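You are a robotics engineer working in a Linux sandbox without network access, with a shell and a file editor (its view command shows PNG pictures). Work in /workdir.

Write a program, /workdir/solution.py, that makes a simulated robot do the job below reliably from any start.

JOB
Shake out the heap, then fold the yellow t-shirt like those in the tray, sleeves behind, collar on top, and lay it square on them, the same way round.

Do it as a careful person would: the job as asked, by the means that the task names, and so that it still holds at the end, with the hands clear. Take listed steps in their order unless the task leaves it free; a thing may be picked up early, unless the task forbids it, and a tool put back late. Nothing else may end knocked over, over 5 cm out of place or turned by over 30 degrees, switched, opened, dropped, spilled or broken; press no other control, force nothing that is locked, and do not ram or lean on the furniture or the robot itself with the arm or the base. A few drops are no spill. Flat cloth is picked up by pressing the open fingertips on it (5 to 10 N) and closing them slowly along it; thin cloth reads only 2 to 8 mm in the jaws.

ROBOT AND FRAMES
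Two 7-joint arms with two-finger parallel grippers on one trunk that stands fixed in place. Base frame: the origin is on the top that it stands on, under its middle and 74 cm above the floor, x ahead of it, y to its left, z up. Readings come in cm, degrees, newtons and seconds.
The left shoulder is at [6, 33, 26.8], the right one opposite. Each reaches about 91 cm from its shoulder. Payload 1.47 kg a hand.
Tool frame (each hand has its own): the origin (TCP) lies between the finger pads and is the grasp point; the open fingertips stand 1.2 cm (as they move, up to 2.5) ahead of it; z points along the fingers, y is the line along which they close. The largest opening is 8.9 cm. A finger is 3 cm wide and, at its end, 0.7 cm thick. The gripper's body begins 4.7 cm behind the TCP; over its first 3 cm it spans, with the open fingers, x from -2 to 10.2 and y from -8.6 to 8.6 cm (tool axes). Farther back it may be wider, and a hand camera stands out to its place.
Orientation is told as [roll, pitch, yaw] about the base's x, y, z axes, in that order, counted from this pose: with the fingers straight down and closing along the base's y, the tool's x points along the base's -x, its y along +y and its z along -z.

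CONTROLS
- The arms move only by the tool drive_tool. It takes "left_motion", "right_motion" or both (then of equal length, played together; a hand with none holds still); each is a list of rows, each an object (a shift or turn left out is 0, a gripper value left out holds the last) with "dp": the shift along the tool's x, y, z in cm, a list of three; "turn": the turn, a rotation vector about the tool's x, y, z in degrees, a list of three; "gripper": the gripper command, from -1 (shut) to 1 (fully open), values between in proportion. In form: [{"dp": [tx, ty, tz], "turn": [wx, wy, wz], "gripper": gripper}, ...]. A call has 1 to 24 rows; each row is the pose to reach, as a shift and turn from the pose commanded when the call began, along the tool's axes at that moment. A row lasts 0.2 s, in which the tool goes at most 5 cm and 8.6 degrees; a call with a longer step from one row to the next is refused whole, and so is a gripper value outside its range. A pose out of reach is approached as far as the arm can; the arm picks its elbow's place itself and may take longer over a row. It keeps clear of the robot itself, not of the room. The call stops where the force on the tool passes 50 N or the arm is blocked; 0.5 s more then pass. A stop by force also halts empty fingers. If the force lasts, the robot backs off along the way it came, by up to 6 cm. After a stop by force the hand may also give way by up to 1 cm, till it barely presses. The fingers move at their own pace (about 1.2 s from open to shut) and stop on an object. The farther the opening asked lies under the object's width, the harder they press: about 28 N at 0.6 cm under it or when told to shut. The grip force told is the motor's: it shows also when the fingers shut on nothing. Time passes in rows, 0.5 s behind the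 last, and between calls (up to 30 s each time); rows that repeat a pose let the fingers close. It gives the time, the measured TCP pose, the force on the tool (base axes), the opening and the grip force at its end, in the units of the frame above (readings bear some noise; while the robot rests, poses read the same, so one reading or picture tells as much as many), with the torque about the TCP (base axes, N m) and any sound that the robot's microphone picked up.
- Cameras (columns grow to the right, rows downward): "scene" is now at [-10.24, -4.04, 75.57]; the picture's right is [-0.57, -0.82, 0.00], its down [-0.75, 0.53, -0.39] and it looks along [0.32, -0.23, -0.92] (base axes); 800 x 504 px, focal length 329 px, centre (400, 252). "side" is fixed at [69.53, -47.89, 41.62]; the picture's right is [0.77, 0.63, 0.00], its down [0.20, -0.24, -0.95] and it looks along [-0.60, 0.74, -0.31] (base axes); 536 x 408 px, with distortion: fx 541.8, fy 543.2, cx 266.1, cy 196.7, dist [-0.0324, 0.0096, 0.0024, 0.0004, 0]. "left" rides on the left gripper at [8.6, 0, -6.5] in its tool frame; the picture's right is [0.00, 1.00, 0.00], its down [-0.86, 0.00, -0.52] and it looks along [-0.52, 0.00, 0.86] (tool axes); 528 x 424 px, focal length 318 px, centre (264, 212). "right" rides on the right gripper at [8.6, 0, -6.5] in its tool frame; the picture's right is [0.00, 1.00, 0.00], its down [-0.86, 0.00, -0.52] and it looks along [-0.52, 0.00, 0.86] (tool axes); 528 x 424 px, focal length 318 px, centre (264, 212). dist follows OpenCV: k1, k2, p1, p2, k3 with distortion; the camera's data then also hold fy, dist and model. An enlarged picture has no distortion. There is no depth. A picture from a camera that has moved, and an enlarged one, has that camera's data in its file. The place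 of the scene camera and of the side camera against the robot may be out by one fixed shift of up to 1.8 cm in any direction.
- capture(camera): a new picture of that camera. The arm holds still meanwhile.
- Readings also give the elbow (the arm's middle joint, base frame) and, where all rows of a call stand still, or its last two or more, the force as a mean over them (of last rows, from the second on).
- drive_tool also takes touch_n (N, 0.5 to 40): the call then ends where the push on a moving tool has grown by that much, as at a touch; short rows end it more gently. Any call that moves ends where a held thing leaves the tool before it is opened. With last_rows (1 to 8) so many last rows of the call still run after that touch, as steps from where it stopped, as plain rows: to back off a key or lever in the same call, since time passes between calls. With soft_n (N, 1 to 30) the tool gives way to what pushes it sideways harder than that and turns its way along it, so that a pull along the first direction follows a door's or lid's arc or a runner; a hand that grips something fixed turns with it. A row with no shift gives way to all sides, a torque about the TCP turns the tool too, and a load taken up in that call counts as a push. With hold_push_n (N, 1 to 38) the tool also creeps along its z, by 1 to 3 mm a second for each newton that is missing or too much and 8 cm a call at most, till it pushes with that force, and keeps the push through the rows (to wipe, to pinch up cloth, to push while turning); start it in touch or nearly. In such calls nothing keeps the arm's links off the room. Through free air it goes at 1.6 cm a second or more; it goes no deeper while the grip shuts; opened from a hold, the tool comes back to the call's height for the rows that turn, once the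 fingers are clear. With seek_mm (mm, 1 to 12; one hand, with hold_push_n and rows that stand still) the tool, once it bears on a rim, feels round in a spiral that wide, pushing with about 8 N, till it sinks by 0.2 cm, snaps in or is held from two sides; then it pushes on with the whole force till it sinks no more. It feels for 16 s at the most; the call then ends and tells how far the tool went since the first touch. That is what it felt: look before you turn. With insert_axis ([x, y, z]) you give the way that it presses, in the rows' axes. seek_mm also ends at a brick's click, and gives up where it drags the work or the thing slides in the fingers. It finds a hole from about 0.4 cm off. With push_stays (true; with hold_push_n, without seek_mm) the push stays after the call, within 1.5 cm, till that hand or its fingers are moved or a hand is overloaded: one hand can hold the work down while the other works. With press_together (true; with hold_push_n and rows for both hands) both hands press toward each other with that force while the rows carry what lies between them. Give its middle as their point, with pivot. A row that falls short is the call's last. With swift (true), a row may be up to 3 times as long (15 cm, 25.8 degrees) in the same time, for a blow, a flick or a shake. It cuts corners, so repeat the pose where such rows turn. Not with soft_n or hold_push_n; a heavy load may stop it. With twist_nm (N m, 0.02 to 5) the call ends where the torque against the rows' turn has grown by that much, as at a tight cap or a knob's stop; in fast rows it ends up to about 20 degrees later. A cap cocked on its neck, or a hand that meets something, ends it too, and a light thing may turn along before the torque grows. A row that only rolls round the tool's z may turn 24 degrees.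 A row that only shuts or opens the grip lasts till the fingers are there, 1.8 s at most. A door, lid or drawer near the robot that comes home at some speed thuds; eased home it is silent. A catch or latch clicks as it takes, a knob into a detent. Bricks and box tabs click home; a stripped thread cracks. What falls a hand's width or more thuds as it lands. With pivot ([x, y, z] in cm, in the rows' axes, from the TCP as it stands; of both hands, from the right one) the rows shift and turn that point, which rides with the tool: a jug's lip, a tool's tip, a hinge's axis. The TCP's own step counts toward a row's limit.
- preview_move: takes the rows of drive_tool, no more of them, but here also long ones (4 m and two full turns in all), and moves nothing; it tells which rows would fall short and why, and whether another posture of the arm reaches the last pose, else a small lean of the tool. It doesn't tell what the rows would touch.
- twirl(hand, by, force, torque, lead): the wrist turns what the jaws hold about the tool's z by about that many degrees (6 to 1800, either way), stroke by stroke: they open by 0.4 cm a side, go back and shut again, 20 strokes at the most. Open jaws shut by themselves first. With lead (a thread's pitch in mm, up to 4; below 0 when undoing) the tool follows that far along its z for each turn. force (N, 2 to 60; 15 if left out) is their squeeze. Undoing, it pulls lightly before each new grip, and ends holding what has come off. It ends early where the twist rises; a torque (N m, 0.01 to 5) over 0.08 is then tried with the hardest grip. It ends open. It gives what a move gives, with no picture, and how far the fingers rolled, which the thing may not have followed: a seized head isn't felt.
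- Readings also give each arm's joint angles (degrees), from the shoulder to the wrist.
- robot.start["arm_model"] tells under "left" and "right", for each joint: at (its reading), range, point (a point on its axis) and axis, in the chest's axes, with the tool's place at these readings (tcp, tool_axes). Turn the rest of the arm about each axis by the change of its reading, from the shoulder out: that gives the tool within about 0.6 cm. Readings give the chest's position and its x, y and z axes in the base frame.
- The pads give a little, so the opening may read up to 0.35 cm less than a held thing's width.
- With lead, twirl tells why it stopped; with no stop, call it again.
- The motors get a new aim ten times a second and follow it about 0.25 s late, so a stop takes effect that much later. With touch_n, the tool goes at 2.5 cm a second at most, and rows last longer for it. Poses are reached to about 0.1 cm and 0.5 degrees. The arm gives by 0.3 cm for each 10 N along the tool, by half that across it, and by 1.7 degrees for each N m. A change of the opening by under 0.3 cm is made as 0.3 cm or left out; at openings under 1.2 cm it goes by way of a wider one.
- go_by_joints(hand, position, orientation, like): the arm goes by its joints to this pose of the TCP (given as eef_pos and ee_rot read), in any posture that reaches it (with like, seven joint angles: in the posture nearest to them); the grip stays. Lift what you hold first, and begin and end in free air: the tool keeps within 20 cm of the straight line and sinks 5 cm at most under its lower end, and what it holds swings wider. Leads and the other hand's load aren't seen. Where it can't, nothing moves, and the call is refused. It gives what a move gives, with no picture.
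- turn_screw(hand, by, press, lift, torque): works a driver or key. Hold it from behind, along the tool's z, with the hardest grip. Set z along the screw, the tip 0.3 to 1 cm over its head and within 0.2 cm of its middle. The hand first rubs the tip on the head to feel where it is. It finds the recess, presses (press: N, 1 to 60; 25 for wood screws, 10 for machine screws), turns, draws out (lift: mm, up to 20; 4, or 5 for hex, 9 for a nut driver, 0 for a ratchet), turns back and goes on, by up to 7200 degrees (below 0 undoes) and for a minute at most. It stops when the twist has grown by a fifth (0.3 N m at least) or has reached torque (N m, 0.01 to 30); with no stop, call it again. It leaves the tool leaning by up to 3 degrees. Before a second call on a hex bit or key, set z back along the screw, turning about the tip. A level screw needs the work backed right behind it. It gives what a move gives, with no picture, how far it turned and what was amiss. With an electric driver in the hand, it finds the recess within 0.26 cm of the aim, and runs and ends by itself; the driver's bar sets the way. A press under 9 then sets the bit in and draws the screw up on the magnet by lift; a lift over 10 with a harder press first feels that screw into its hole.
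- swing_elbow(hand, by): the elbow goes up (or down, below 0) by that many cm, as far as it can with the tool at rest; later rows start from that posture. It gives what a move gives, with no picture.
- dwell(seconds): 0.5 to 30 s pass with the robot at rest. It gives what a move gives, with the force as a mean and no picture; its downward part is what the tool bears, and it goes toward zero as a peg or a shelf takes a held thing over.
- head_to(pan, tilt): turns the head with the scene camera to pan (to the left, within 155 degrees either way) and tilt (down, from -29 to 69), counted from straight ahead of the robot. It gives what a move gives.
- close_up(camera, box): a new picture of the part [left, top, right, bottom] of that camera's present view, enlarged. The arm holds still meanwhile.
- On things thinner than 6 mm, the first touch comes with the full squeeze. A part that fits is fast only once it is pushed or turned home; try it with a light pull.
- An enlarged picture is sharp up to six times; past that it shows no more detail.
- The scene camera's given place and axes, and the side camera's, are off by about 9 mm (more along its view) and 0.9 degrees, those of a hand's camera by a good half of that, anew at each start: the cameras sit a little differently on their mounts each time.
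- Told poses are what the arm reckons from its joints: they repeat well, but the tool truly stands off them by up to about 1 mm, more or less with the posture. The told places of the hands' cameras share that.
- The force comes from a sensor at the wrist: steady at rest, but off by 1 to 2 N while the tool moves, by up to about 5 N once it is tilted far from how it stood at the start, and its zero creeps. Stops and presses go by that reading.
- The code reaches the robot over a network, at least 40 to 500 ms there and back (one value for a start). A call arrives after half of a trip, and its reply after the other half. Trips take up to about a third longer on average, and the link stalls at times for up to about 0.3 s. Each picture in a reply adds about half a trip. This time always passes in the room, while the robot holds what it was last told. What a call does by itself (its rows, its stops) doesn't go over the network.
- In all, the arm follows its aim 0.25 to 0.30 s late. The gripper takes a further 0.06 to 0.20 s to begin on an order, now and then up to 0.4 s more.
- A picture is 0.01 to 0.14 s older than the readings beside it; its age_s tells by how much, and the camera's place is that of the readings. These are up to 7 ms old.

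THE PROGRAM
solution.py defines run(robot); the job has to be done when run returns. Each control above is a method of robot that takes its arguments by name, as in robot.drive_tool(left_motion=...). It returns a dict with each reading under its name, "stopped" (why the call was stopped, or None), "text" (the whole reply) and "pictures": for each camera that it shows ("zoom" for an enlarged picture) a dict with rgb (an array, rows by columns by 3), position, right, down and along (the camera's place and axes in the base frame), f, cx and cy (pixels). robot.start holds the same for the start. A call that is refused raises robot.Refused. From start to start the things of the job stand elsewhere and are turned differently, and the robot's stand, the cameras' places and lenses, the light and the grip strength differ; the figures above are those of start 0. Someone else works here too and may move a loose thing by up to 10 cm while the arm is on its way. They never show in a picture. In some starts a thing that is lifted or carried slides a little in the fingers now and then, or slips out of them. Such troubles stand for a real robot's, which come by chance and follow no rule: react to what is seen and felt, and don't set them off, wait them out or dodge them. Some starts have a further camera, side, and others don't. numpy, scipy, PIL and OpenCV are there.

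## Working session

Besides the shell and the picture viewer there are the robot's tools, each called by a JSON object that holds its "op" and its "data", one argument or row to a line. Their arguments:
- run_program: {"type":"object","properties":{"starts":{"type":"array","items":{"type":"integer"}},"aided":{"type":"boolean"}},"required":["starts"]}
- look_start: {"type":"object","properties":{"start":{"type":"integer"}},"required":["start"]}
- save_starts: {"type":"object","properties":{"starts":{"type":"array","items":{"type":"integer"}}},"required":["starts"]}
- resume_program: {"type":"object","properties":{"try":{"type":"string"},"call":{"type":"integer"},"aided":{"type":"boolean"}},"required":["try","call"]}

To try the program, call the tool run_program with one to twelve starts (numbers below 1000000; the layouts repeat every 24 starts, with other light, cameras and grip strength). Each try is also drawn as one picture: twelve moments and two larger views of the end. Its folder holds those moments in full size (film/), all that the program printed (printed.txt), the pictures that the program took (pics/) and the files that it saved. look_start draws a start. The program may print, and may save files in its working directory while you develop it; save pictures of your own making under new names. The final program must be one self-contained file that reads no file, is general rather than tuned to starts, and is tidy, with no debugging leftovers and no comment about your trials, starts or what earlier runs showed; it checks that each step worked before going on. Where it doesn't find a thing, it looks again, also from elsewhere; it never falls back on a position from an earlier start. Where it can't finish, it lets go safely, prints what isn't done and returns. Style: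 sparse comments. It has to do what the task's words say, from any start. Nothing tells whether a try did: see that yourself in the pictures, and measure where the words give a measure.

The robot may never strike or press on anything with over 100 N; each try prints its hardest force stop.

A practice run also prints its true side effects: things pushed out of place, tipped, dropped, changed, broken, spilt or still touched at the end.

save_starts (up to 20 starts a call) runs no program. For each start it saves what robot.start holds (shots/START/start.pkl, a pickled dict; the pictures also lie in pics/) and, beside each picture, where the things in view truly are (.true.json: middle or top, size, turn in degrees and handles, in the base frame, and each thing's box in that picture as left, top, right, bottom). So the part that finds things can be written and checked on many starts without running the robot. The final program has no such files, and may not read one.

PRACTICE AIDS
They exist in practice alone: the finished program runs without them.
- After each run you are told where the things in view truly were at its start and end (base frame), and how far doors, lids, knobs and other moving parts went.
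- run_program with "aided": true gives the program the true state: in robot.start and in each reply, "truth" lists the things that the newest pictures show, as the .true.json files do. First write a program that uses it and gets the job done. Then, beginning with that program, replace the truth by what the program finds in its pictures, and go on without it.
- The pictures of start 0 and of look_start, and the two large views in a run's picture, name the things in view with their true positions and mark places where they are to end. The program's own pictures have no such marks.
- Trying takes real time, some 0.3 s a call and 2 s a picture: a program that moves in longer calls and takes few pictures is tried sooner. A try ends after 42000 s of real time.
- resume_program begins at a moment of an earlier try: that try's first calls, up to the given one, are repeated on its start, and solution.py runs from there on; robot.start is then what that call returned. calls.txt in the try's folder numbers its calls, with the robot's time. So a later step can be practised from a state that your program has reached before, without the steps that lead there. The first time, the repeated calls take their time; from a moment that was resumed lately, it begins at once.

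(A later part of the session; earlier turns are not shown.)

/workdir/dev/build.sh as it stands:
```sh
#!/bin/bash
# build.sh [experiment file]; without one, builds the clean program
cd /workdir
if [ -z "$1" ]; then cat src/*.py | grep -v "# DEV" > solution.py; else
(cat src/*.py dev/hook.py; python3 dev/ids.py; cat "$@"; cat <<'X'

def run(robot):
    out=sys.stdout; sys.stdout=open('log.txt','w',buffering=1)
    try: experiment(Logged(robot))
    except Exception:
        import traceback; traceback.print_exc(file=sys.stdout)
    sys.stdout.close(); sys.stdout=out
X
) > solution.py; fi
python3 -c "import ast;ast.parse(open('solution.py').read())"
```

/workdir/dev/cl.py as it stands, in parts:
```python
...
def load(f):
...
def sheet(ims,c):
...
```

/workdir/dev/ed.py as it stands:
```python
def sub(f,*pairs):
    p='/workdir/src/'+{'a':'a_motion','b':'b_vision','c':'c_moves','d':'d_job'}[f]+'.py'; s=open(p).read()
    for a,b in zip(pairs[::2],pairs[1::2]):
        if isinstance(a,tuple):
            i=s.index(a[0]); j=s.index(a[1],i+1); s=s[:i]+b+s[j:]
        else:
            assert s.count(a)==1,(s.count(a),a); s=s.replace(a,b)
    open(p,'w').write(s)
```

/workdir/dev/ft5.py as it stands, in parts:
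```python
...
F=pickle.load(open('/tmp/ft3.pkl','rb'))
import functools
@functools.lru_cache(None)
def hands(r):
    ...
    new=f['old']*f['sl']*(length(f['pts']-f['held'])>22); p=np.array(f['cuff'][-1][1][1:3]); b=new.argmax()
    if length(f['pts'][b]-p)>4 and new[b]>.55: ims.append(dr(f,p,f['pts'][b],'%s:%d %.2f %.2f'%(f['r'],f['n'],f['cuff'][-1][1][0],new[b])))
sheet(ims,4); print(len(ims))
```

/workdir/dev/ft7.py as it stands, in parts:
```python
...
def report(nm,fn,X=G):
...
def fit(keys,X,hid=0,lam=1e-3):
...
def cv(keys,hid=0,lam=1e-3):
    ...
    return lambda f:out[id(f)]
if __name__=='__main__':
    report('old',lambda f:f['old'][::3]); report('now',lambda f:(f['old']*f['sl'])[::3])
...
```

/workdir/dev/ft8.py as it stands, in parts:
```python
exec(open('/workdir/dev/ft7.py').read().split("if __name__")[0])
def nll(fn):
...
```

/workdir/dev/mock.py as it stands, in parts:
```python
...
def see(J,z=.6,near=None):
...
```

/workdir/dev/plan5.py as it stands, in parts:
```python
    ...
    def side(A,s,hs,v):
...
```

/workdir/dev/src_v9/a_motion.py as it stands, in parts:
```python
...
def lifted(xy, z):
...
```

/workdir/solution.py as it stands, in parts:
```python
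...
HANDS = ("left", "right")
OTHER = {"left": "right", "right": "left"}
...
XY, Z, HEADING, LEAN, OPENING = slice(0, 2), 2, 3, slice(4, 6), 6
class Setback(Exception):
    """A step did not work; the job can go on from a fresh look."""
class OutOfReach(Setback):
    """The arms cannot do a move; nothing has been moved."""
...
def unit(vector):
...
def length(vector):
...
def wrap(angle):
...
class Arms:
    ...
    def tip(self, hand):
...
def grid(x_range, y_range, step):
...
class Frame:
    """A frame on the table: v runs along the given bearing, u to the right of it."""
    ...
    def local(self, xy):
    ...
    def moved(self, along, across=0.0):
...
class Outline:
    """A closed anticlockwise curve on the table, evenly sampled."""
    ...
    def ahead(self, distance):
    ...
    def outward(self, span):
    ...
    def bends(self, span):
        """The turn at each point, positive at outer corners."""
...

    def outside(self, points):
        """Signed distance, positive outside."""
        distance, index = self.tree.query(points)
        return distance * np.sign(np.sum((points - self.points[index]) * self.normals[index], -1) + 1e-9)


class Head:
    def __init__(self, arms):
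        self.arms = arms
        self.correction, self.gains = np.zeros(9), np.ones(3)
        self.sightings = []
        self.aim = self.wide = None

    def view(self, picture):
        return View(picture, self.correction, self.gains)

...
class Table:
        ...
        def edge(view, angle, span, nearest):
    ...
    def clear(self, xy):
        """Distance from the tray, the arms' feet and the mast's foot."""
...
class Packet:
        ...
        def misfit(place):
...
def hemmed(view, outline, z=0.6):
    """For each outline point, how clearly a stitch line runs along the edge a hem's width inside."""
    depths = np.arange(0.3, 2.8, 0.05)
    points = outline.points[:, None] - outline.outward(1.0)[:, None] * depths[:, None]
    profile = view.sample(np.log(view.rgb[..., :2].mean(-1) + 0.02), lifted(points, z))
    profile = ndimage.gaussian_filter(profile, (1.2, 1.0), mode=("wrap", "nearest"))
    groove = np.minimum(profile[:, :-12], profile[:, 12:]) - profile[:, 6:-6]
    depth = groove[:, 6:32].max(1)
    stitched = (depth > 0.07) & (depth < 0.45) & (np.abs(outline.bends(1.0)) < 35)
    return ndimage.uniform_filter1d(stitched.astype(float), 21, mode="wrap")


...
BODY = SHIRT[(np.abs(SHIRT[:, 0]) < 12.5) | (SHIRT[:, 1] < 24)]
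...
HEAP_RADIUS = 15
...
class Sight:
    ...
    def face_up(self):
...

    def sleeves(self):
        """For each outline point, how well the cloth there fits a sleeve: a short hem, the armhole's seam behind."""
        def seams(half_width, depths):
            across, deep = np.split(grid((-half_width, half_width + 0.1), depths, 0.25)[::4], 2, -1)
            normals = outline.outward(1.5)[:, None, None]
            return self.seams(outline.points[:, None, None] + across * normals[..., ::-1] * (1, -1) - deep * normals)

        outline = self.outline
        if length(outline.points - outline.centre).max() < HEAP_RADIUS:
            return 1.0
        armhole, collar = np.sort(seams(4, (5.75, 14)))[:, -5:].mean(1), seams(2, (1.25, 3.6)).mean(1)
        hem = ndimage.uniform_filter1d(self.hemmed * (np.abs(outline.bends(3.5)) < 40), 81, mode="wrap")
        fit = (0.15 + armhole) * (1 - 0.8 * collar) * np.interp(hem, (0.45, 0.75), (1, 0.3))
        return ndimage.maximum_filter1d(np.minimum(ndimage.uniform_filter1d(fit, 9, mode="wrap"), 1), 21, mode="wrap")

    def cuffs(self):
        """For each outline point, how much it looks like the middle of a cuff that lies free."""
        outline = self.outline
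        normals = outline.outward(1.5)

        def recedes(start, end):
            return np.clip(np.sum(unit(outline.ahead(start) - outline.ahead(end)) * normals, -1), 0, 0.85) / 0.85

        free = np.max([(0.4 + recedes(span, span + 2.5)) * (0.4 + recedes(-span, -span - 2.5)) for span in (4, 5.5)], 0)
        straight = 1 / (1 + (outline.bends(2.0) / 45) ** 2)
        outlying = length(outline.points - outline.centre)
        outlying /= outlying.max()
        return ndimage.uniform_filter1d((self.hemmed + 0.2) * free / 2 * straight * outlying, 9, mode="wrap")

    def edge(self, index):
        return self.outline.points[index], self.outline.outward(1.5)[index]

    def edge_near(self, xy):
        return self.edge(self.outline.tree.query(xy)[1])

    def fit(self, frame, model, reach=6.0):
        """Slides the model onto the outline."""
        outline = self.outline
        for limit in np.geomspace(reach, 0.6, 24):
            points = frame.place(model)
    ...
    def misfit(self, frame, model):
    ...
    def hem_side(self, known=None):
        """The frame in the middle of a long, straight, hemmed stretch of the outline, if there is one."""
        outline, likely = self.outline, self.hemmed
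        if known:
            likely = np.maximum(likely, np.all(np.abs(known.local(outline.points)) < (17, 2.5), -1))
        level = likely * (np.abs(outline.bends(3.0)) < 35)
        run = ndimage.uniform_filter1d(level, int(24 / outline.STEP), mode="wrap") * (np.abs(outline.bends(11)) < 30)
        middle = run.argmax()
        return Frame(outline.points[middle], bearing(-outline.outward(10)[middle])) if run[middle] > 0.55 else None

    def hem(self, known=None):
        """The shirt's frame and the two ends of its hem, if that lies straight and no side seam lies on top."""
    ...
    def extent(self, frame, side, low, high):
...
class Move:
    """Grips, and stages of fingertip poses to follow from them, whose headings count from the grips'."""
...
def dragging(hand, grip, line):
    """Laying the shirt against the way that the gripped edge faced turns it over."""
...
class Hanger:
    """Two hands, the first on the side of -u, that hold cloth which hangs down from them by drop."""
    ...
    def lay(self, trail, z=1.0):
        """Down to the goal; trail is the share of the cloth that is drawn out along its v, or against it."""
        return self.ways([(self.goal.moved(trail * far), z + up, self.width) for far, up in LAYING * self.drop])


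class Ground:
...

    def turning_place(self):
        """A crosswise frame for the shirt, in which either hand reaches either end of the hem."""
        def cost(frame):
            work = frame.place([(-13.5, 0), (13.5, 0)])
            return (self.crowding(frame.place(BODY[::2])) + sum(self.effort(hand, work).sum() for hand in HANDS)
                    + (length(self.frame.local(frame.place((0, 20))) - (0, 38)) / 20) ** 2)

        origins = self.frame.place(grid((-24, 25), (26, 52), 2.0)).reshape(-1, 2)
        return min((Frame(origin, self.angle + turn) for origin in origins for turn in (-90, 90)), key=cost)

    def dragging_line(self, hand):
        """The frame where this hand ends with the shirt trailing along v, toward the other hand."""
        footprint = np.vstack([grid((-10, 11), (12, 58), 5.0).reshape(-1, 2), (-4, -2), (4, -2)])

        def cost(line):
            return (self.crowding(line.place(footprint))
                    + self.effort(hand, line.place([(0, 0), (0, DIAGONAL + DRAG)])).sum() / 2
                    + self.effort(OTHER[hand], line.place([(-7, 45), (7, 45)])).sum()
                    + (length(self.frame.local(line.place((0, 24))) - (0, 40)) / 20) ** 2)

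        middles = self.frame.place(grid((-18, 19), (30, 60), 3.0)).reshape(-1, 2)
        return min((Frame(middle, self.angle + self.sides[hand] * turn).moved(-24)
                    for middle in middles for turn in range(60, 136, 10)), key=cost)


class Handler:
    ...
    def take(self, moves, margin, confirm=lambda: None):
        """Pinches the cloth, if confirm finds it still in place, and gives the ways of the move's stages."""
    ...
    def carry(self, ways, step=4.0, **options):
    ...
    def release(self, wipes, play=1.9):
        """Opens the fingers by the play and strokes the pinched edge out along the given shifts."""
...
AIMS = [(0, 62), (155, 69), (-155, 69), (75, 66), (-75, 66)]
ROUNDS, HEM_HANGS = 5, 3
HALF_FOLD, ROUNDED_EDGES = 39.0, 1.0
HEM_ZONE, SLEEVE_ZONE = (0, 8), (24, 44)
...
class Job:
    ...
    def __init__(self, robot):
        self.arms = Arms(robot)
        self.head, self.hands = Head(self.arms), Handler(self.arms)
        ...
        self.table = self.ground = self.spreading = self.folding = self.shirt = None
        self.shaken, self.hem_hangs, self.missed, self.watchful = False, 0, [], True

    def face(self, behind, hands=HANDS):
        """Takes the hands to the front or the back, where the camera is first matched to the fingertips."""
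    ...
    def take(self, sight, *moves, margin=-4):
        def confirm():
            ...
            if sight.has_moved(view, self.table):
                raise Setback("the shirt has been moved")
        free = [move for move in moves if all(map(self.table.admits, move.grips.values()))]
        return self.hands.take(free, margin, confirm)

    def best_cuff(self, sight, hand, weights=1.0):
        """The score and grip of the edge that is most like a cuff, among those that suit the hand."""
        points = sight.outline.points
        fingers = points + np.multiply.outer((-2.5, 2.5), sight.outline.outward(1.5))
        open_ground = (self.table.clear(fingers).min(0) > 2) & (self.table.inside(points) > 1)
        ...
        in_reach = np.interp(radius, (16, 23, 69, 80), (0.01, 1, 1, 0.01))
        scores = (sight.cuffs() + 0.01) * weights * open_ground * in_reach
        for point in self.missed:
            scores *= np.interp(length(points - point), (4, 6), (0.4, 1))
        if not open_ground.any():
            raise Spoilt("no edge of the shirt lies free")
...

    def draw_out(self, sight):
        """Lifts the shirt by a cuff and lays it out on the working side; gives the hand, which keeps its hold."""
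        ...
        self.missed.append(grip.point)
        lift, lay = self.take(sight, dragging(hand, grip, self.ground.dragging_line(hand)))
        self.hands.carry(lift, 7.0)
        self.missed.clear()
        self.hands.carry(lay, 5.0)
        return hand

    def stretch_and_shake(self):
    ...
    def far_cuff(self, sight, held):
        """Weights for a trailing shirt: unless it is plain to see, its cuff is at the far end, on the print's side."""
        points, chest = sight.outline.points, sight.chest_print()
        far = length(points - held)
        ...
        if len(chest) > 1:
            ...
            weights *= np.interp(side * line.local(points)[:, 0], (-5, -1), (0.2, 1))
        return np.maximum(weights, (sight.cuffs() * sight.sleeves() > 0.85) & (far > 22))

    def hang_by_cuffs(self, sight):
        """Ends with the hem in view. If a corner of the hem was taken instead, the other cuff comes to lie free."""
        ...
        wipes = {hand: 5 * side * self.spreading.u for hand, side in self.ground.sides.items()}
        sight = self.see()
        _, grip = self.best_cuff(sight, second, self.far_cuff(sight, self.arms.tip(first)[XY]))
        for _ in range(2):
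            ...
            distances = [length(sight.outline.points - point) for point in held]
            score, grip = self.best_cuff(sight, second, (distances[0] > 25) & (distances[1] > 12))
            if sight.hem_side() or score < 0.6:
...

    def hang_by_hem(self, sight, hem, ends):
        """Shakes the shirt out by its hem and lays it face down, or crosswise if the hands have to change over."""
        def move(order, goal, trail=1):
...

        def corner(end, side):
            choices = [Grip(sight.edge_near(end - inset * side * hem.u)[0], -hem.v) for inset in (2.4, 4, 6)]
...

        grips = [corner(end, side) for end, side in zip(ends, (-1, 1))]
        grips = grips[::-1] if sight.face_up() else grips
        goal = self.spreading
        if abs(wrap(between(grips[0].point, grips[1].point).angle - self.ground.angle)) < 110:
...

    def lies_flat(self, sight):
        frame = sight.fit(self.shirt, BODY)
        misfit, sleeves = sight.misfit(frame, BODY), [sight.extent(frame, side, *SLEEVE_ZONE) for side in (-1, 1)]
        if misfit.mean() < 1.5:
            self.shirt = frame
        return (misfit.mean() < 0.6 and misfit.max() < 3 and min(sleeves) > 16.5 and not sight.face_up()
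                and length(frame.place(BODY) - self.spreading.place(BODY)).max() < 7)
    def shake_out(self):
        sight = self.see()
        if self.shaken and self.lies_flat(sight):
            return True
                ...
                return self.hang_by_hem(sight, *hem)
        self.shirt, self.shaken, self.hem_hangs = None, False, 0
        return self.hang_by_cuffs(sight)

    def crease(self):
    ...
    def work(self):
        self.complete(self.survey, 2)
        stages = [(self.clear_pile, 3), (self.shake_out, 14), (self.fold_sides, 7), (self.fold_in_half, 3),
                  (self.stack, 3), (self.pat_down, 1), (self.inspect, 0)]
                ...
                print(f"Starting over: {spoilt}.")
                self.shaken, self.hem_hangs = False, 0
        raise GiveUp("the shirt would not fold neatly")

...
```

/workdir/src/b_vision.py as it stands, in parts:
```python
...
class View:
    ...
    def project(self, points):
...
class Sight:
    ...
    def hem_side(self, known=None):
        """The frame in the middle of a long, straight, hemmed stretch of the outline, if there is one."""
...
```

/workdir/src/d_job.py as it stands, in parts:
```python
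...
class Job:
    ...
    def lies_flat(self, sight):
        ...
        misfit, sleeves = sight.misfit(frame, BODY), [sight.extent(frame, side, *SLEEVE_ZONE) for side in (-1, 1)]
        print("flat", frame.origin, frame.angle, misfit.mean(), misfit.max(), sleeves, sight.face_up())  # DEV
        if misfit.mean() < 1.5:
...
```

View /workdir/view/a.jpg

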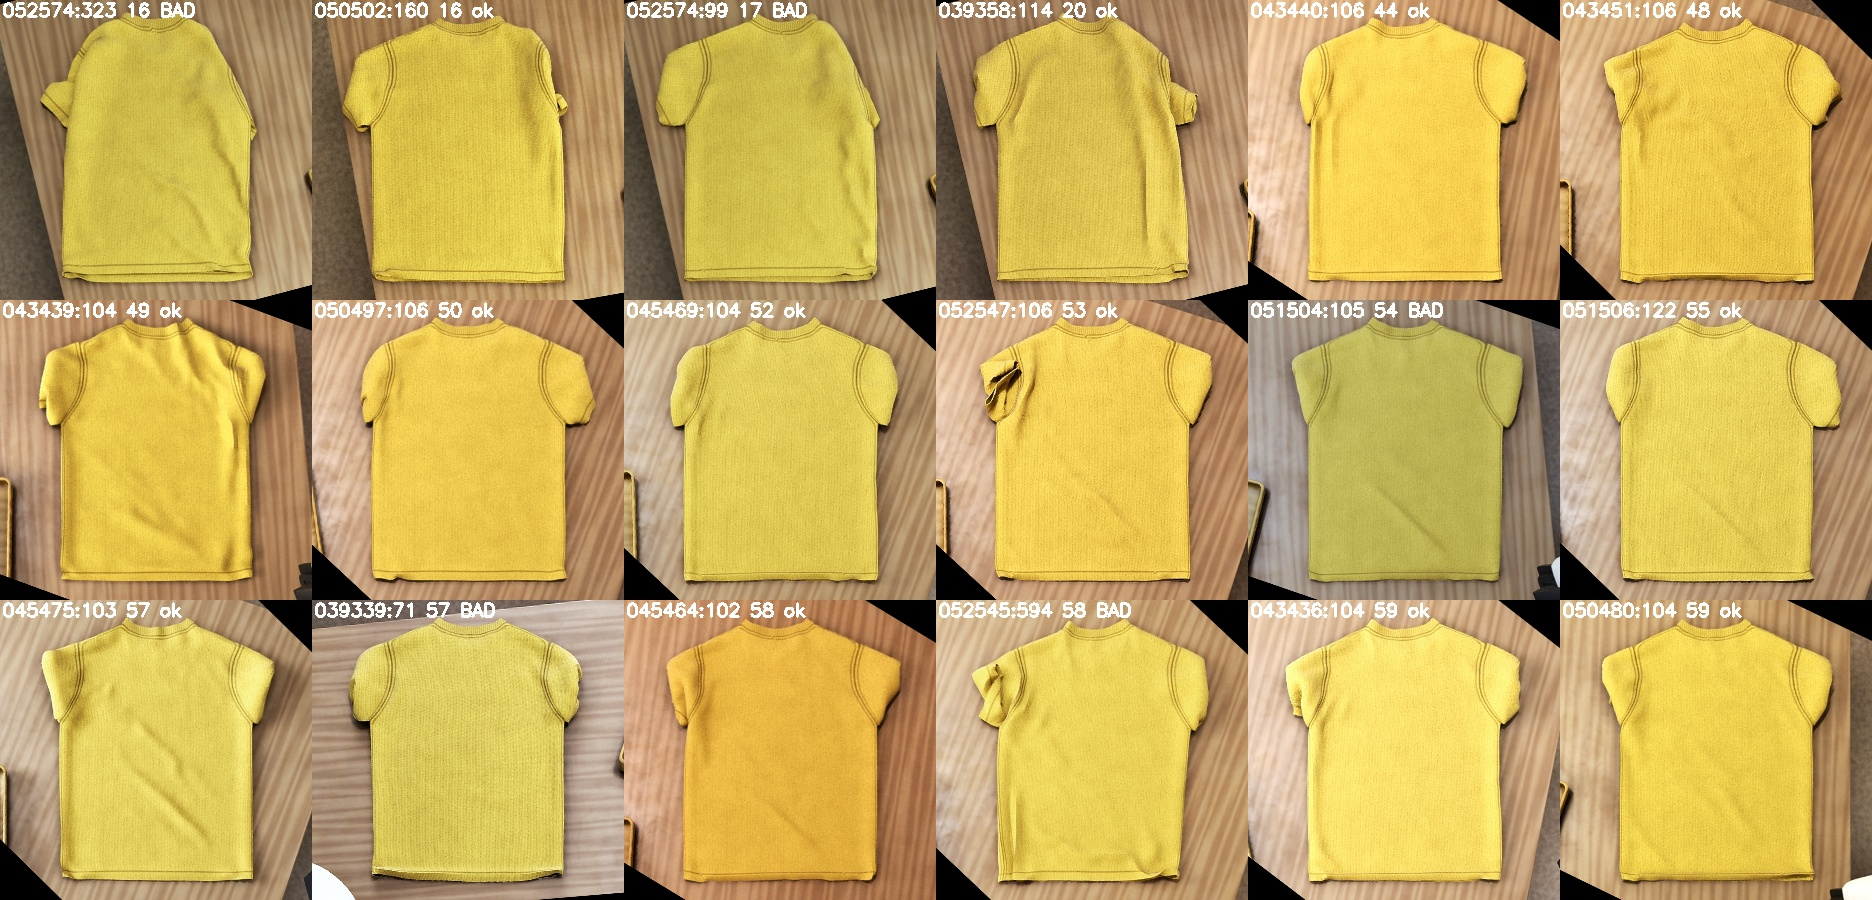

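```bash
cd /workdir; cp -r src dev/src_v9b; cat > /tmp/f.py <<'EOF'
exec(open('/workdir/dev/ft7.py').read().split("if __name__")[0])
keys=['free','arm','near','neck','hem','long']; w,_=fit(keys,G+N); print(dict(zip(keys,w.round(1).tolist())),w[-1].round(1)); report('cv',cv(keys))
EOF
python3 /tmp/f.py
```

```text
325 123 cuff on outline 0.84
{'free': 5.8, 'arm': 3.2, 'near': -3.4, 'neck': 1.7, 'hem': 2.3, 'long': -2.1} -8.8
cv top1 0.72 precision by quintile [1.   0.83 0.63 0.75 0.37] cuts [ 2.68  1.18  0.17 -0.96]
```

```bash
cd /workdir; cat > /tmp/e.py <<'EOF'
exec(open('dev/ed.py').read())
sub('b',
('''    def sleeves(self):
''','''    def edge(self, index):'''),
'''    def cuffs(self):
        """For each outline point, how much it looks like the middle of a cuff that lies free."""
        outline = self.outline
        straight = 1 / (1 + (outline.bends(2.0) / 45) ** 2)
        outlying = length(outline.points - outline.centre)
        return running_mean((self.hemmed + 0.2) * outline.tongues() * straight * outlying / outlying.max(), 2)

    def sure_cuffs(self):
        """The cuffs as chances; unless the shirt is heaped, its seams tell them from collar and hem."""
        def seams(half_width, depths):
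            across, deep = np.split(grid((-half_width, half_width + 0.1), depths, 0.25)[::4], 2, -1)
            normals = outline.outward(1.5)[:, None, None]
            return self.seams(outline.points[:, None, None] + across * normals[..., ::-1] * (1, -1) - deep * normals)

        outline, cuffs = self.outline, self.cuffs()
        if length(outline.points - outline.centre).max() < HEAP_RADIUS:
            return cuffs
        armhole, collar = np.sort(seams(4, (5.75, 14)))[:, -5:].mean(1), seams(2, (1.25, 3.6)).mean(1)
        armpit = np.clip(running_max(-outline.bends(2.0), 24) / 90, 0, 1)
        short_hem = self.hemmed - running_mean(self.hemmed * (np.abs(outline.bends(3.5)) < 40), 20)
        odds = 5.8 * outline.tongues() + 3.2 * armhole - 3.4 * collar + 1.7 * armpit + 2.2 * short_hem - 8.2
        return cuffs / running_max(cuffs, 8) / (1 + np.exp(-running_max(running_mean(odds, 2), 5)))

''',
'''    def outside(self, points):
''','''    def tongues(self):
        """For each point, how sharply the curve falls back on both sides of it, half a cuff's width away."""
        def recedes(start, end):
            drop = np.sum(unit(self.ahead(start) - self.ahead(end)) * self.outward(1.5), -1)
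            return 0.4 + np.clip(drop / 0.85, 0, 1)

        return np.max([recedes(span, span + 2.5) * recedes(-span, -span - 2.5) for span in (4, 5.5)], axis=0) / 2

    def outside(self, points):
''',
'''class Head:
''','''def running_mean(values, span):
    return ndimage.uniform_filter1d(values.astype(float), int(span / Outline.STEP) + 1, mode="wrap")


def running_max(values, span):
    return ndimage.maximum_filter1d(values, int(span / Outline.STEP) + 1, mode="wrap")


class Head:
''',
'''    stitched = (depth > 0.07) & (depth < 0.45) & (np.abs(outline.bends(1.0)) < 35)
    return ndimage.uniform_filter1d(stitched.astype(float), 21, mode="wrap")
''','''    return running_mean((depth > 0.07) & (depth < 0.45) & (np.abs(outline.bends(1.0)) < 35), 5)
''',
'''        level = likely * (np.abs(outline.bends(3.0)) < 35)
        run = ndimage.uniform_filter1d(level, int(24 / outline.STEP), mode="wrap") * (np.abs(outline.bends(11)) < 30)
''','''        run = running_mean(likely * (np.abs(outline.bends(3.0)) < 35), 24) * (np.abs(outline.bends(11)) < 30)
''')
sub('c',
('''    def turning_place(self):''','''    def dragging_line('''),'',
'''        """Down to the goal; trail is the share of the cloth that is drawn out along its v, or against it."""''',
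'''        """Down to the goal, with the cloth trailing along its v, or against it if trail is -1."""''')
sub('d',
'''ROUNDS, HEM_HANGS = 5, 3''','''ROUNDS, HEM_HANGS = 4, 3''',
'''                raise Setback("the shirt has been moved")
''','''                self.missed.clear()
                raise Setback("the shirt has been moved")
''',
('''    def best_cuff(self''','''        points = sight.outline.points
        fingers'''),
'''    def best_cuff(self, sight, hand, scores):
        """The best of the outline's scores among the points that suit the hand, and the grip there."""
''',
'''        scores = (sight.cuffs() + 0.01) * weights * open_ground * in_reach
        for point in self.missed:
            scores *= np.interp(length(points - point), (4, 6), (0.4, 1))
''','''        scores = (scores + 1e-4) * open_ground * in_reach
        for by, point in self.missed:
            scores *= np.interp(length(points - point), (4, 6), (0.4, 1)) if by == hand else 1
''',
('''    def draw_out(self''','''        lift, lay = self.take(sight, dragging(hand, grip'''),
'''    def first_cuff(self, sight, hand, hem):
        """If the hem tells the sleeves apart, each hand takes the one with which the shirt ends face down."""
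        chances = sight.sure_cuffs()
        if hem:
            u, v = hem.local(sight.outline.points).T
            own = (u * self.ground.sides[hand] * (-1 if sight.face_up() else 1) > 16.5) & (v > 20)
            chances = np.where(own, 0.6 + chances / 3 + sight.cuffs() / 10, chances / 2)
        return self.best_cuff(sight, hand, chances)

    def draw_out(self, sight, hem):
        """Lifts the shirt and lays it out on the working side; gives the hand that holds it and if that has a cuff."""
        lead, other = self.ground.sides
        hand = other if self.first_cuff(sight, other, hem)[0] > 1.3 * self.first_cuff(sight, lead, hem)[0] else lead
        if (sight.outline.centre[0] < -3) != self.behind:
            self.face(not self.behind, [hand])
            sight = self.see(near=sight.outline.centre)
        chance, grip = self.first_cuff(sight, hand, hem)
        self.missed.append((hand, grip.point))
''',
'''        self.hands.carry(lay, 5.0)
        return hand
''','''        self.hands.carry(lay, 5.0)
        return hand, chance > 0.55
''',
('''        """Weights for a trailing shirt''','''        points, chest'''),
'''        """Scores for a trailing shirt: unless it is plain to see, its cuff is at the far end, on the print's side."""
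''',
'''        return np.maximum(weights, (sight.cuffs() * sight.sleeves() > 0.85) & (far > 22))
''','''        sure = sight.sure_cuffs()
        return np.maximum((sight.cuffs() + 0.01) * weights, sure * (sure > 0.93) * (far > 22))
''',
('''    def hang_by_cuffs(self''','''        sight = self.see()
        _, grip = self.best_cuff(sight, second'''),
'''    def hang_by_cuffs(self, sight, hem):
        """Ends with the hem in view. If some other part was taken instead, a cuff comes to lie free."""
        first, has_cuff = self.draw_out(sight, hem)
        second = OTHER[first]
        wipes = {hand: 5 * side * self.spreading.u for hand, side in self.ground.sides.items()}
        if not has_cuff:
            self.missed += [(hand, self.arms.tip(first)[XY]) for hand in HANDS]
            return self.hands.release({first: wipes[first]}, 3.2)
''',
'''self.best_cuff(sight, second, (distances[0] > 25) & (distances[1] > 12))''',
'''self.best_cuff(sight, second, sight.cuffs() * (distances[0] > 25) * (distances[1] > 12))''',
('''        """Shakes the shirt out by its hem and lays it face down''','''        def corner(end'''),
'''        """Shakes the shirt out by its hem and lays it face down."""
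''',
('''        grips = grips[::-1] if sight.face_up() else grips
''','''    def lies_flat('''),
'''        held = dict(zip(self.ground.sides, grips[::-1] if sight.face_up() else grips))
        points = {hand: grip.point for hand, grip in held.items()}
        hanger = Hanger(points, length(np.subtract(*points.values())) + 0.6, 42, self.spreading.moved(1.5))
        if abs(wrap(hanger.frame.angle - self.ground.angle)) > 110:
            raise OutOfReach("the hands would have to cross")
        lift, shake, lay = self.take(sight, Move(held, hanger.lift(20), hanger.shake(20), hanger.lay(1)))
        self.shirt, self.hem_hangs = None, self.hem_hangs + 1
        self.hands.carry(lift, 6.0)
        self.hands.carry(shake, 13.0)
        self.hands.carry(lay)
        self.hands.release({hand: -2.5 * self.spreading.v for hand in HANDS})
        self.shirt = self.spreading

''',
'''        misfit, sleeves = sight.misfit(frame, BODY), [sight.extent(frame, side, *SLEEVE_ZONE) for side in (-1, 1)]
''','''        misfit, shoulders = sight.misfit(frame, BODY), [sight.extent(frame, side, 34, 40) for side in (-1, 1)]
''',
'''misfit.max(), sleeves, sight''','''misfit.max(), shoulders, sight''',
'''min(sleeves) > 16.5''','''min(shoulders) > 15.8''',
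'''        if self.shaken and self.lies_flat(sight):''','''        if self.hem_hangs and self.shirt and self.lies_flat(sight):''',
'''        self.shirt, self.shaken, self.hem_hangs = None, False, 0
        return self.hang_by_cuffs(sight)
''','''        self.shirt, self.hem_hangs = None, 0
        return self.hang_by_cuffs(sight, hem and hem[0])
''',
'''        self.shaken, self.hem_hangs, self.missed, self.watchful = False, 0, [], True
''','''        self.hem_hangs, self.missed, self.watchful = 0, [], True
''',
'''                self.shaken, self.hem_hangs = False, 0
''','''                self.hem_hangs = 0
''',
'''(self.shake_out, 14)''','''(self.shake_out, 18)''')
EOF
python3 /tmp/e.py; dev/build.sh; awk 'length>120' solution.py; python3 dev/mock.py 2>&1 | tail -2
cat > dev/ft9.py <<'EOF'
exec(open('/workdir/dev/cl.py').read())
from multiprocessing import Pool
cv2.setNumThreads(1)
def one(d):
    s=sight(d['r'],d['n'])
    if not s: return None
    sh=None
    if d['flat']: fr=Frame(d['flat'][:2],d['flat'][2]); sh=[s.extent(fr,x,34,40) for x in(-1,1)]
    return dict(d,pts=s.outline.points,old=s.cuffs(),new=s.sure_cuffs(),centre=s.outline.centre,sh=sh)
if __name__=='__main__':
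    D=[d for d in pickle.load(open('/workdir/dev/ds.pkl','rb')) if d['r']>'035']
    with Pool(2) as p: F=[f for f in p.map(one,D,8) if f]
    pickle.dump(F,open('/tmp/ft9.pkl','wb')); print(len(F))
EOF
python3 dev/ft9.py
```

```text
The shirt is folded and lies on the pile.
2.6168570518493652
1095
```

```bash
cd /workdir; cat > dev/ft10.py <<'EOF'
exec(open('/workdir/dev/cl.py').read())
np.set_printoptions(precision=2)
F=pickle.load(open('/tmp/ft9.pkl','rb'))
exec(open('/workdir/dev/ft5.py').read().split("import functools")[1].split("H=[")[0].join(("import functools","")))
G=[f for f in F if f['again'] and f['rad']>15 and f['held'] is None and not f['flat']]
sc=np.array([f['new'].max() for f in G]); ok=np.array([f['lab'][f['new'].argmax()]<8 for f in G])
for a,b in((0,.2),(.2,.4),(.4,.55),(.55,.7),(.7,.85),(.85,.93),(.93,1.1)): k=(sc>=a)&(sc<b); print(a,b,k.sum(),ok[k].mean().round(2))
print('shoulders',np.sort([min(f['sh']) for f in F if f['sh'] and f['flat'][3]<.6 and f['flat'][4]<3])[:30])
ims=[]
def dr(f,a,b,lab):
    s=sight(f['r'],f['n']); v=s.view; im=bgr(v.picture['rgb']).copy(); px=lambda q:tuple(int(x) for x in v.project(lifted(q,.6)))
    if a is not None: cv2.circle(im,px(a),12,(255,0,0),3)
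    cv2.circle(im,px(b),16,(0,0,255),3)
    cv2.putText(im,lab,(5,36),0,1.2,(255,255,255),2); return cv2.resize(im,(320,201))
for f in F:
    if f['cuff'] and f['held'] is not None and not f['again']:
        new=f['new']*(length(f['pts']-f['held'])>22); b=new.argmax(); p=np.array(f['cuff'][-1][1][1:3])
        if new[b]>.8 and length(f['pts'][b]-p)>2 and f['cuff'][-1][1][0]<new[b] and sight(f['r'],f['n']).hem_side() is None: ims.append(dr(f,p,f['pts'][b],'%s:%d %.2f %.2f'%(f['r'][:3]+f['r'][9:],f['n'],f['cuff'][-1][1][0],new[b])))
print(len(ims))
for f in G[::6]: ims.append(dr(f,None,f['pts'][f['new'].argmax()],'%.2f'%f['new'].max()))
sheet(ims[:54],6)
EOF
python3 dev/ft10.py
```

```text
0 0.2 12 0.42
0.2 0.4 15 0.33
0.4 0.55 13 0.69
0.55 0.7 24 0.79
0.7 0.85 28 0.5
0.85 0.93 18 0.72
0.93 1.1 45 1.0
shoulders [11.39 12.76 12.99 13.08 13.13 13.88 15.95 16.29 17.12 17.21 17.52 17.96 17.99 18.23 18.25 18.32 18.43 18.46 18.46 18.48 18.48 18.51 18.54 18.58 18.59 18.6  18.6  18.6  18.65 18.67]
16
```

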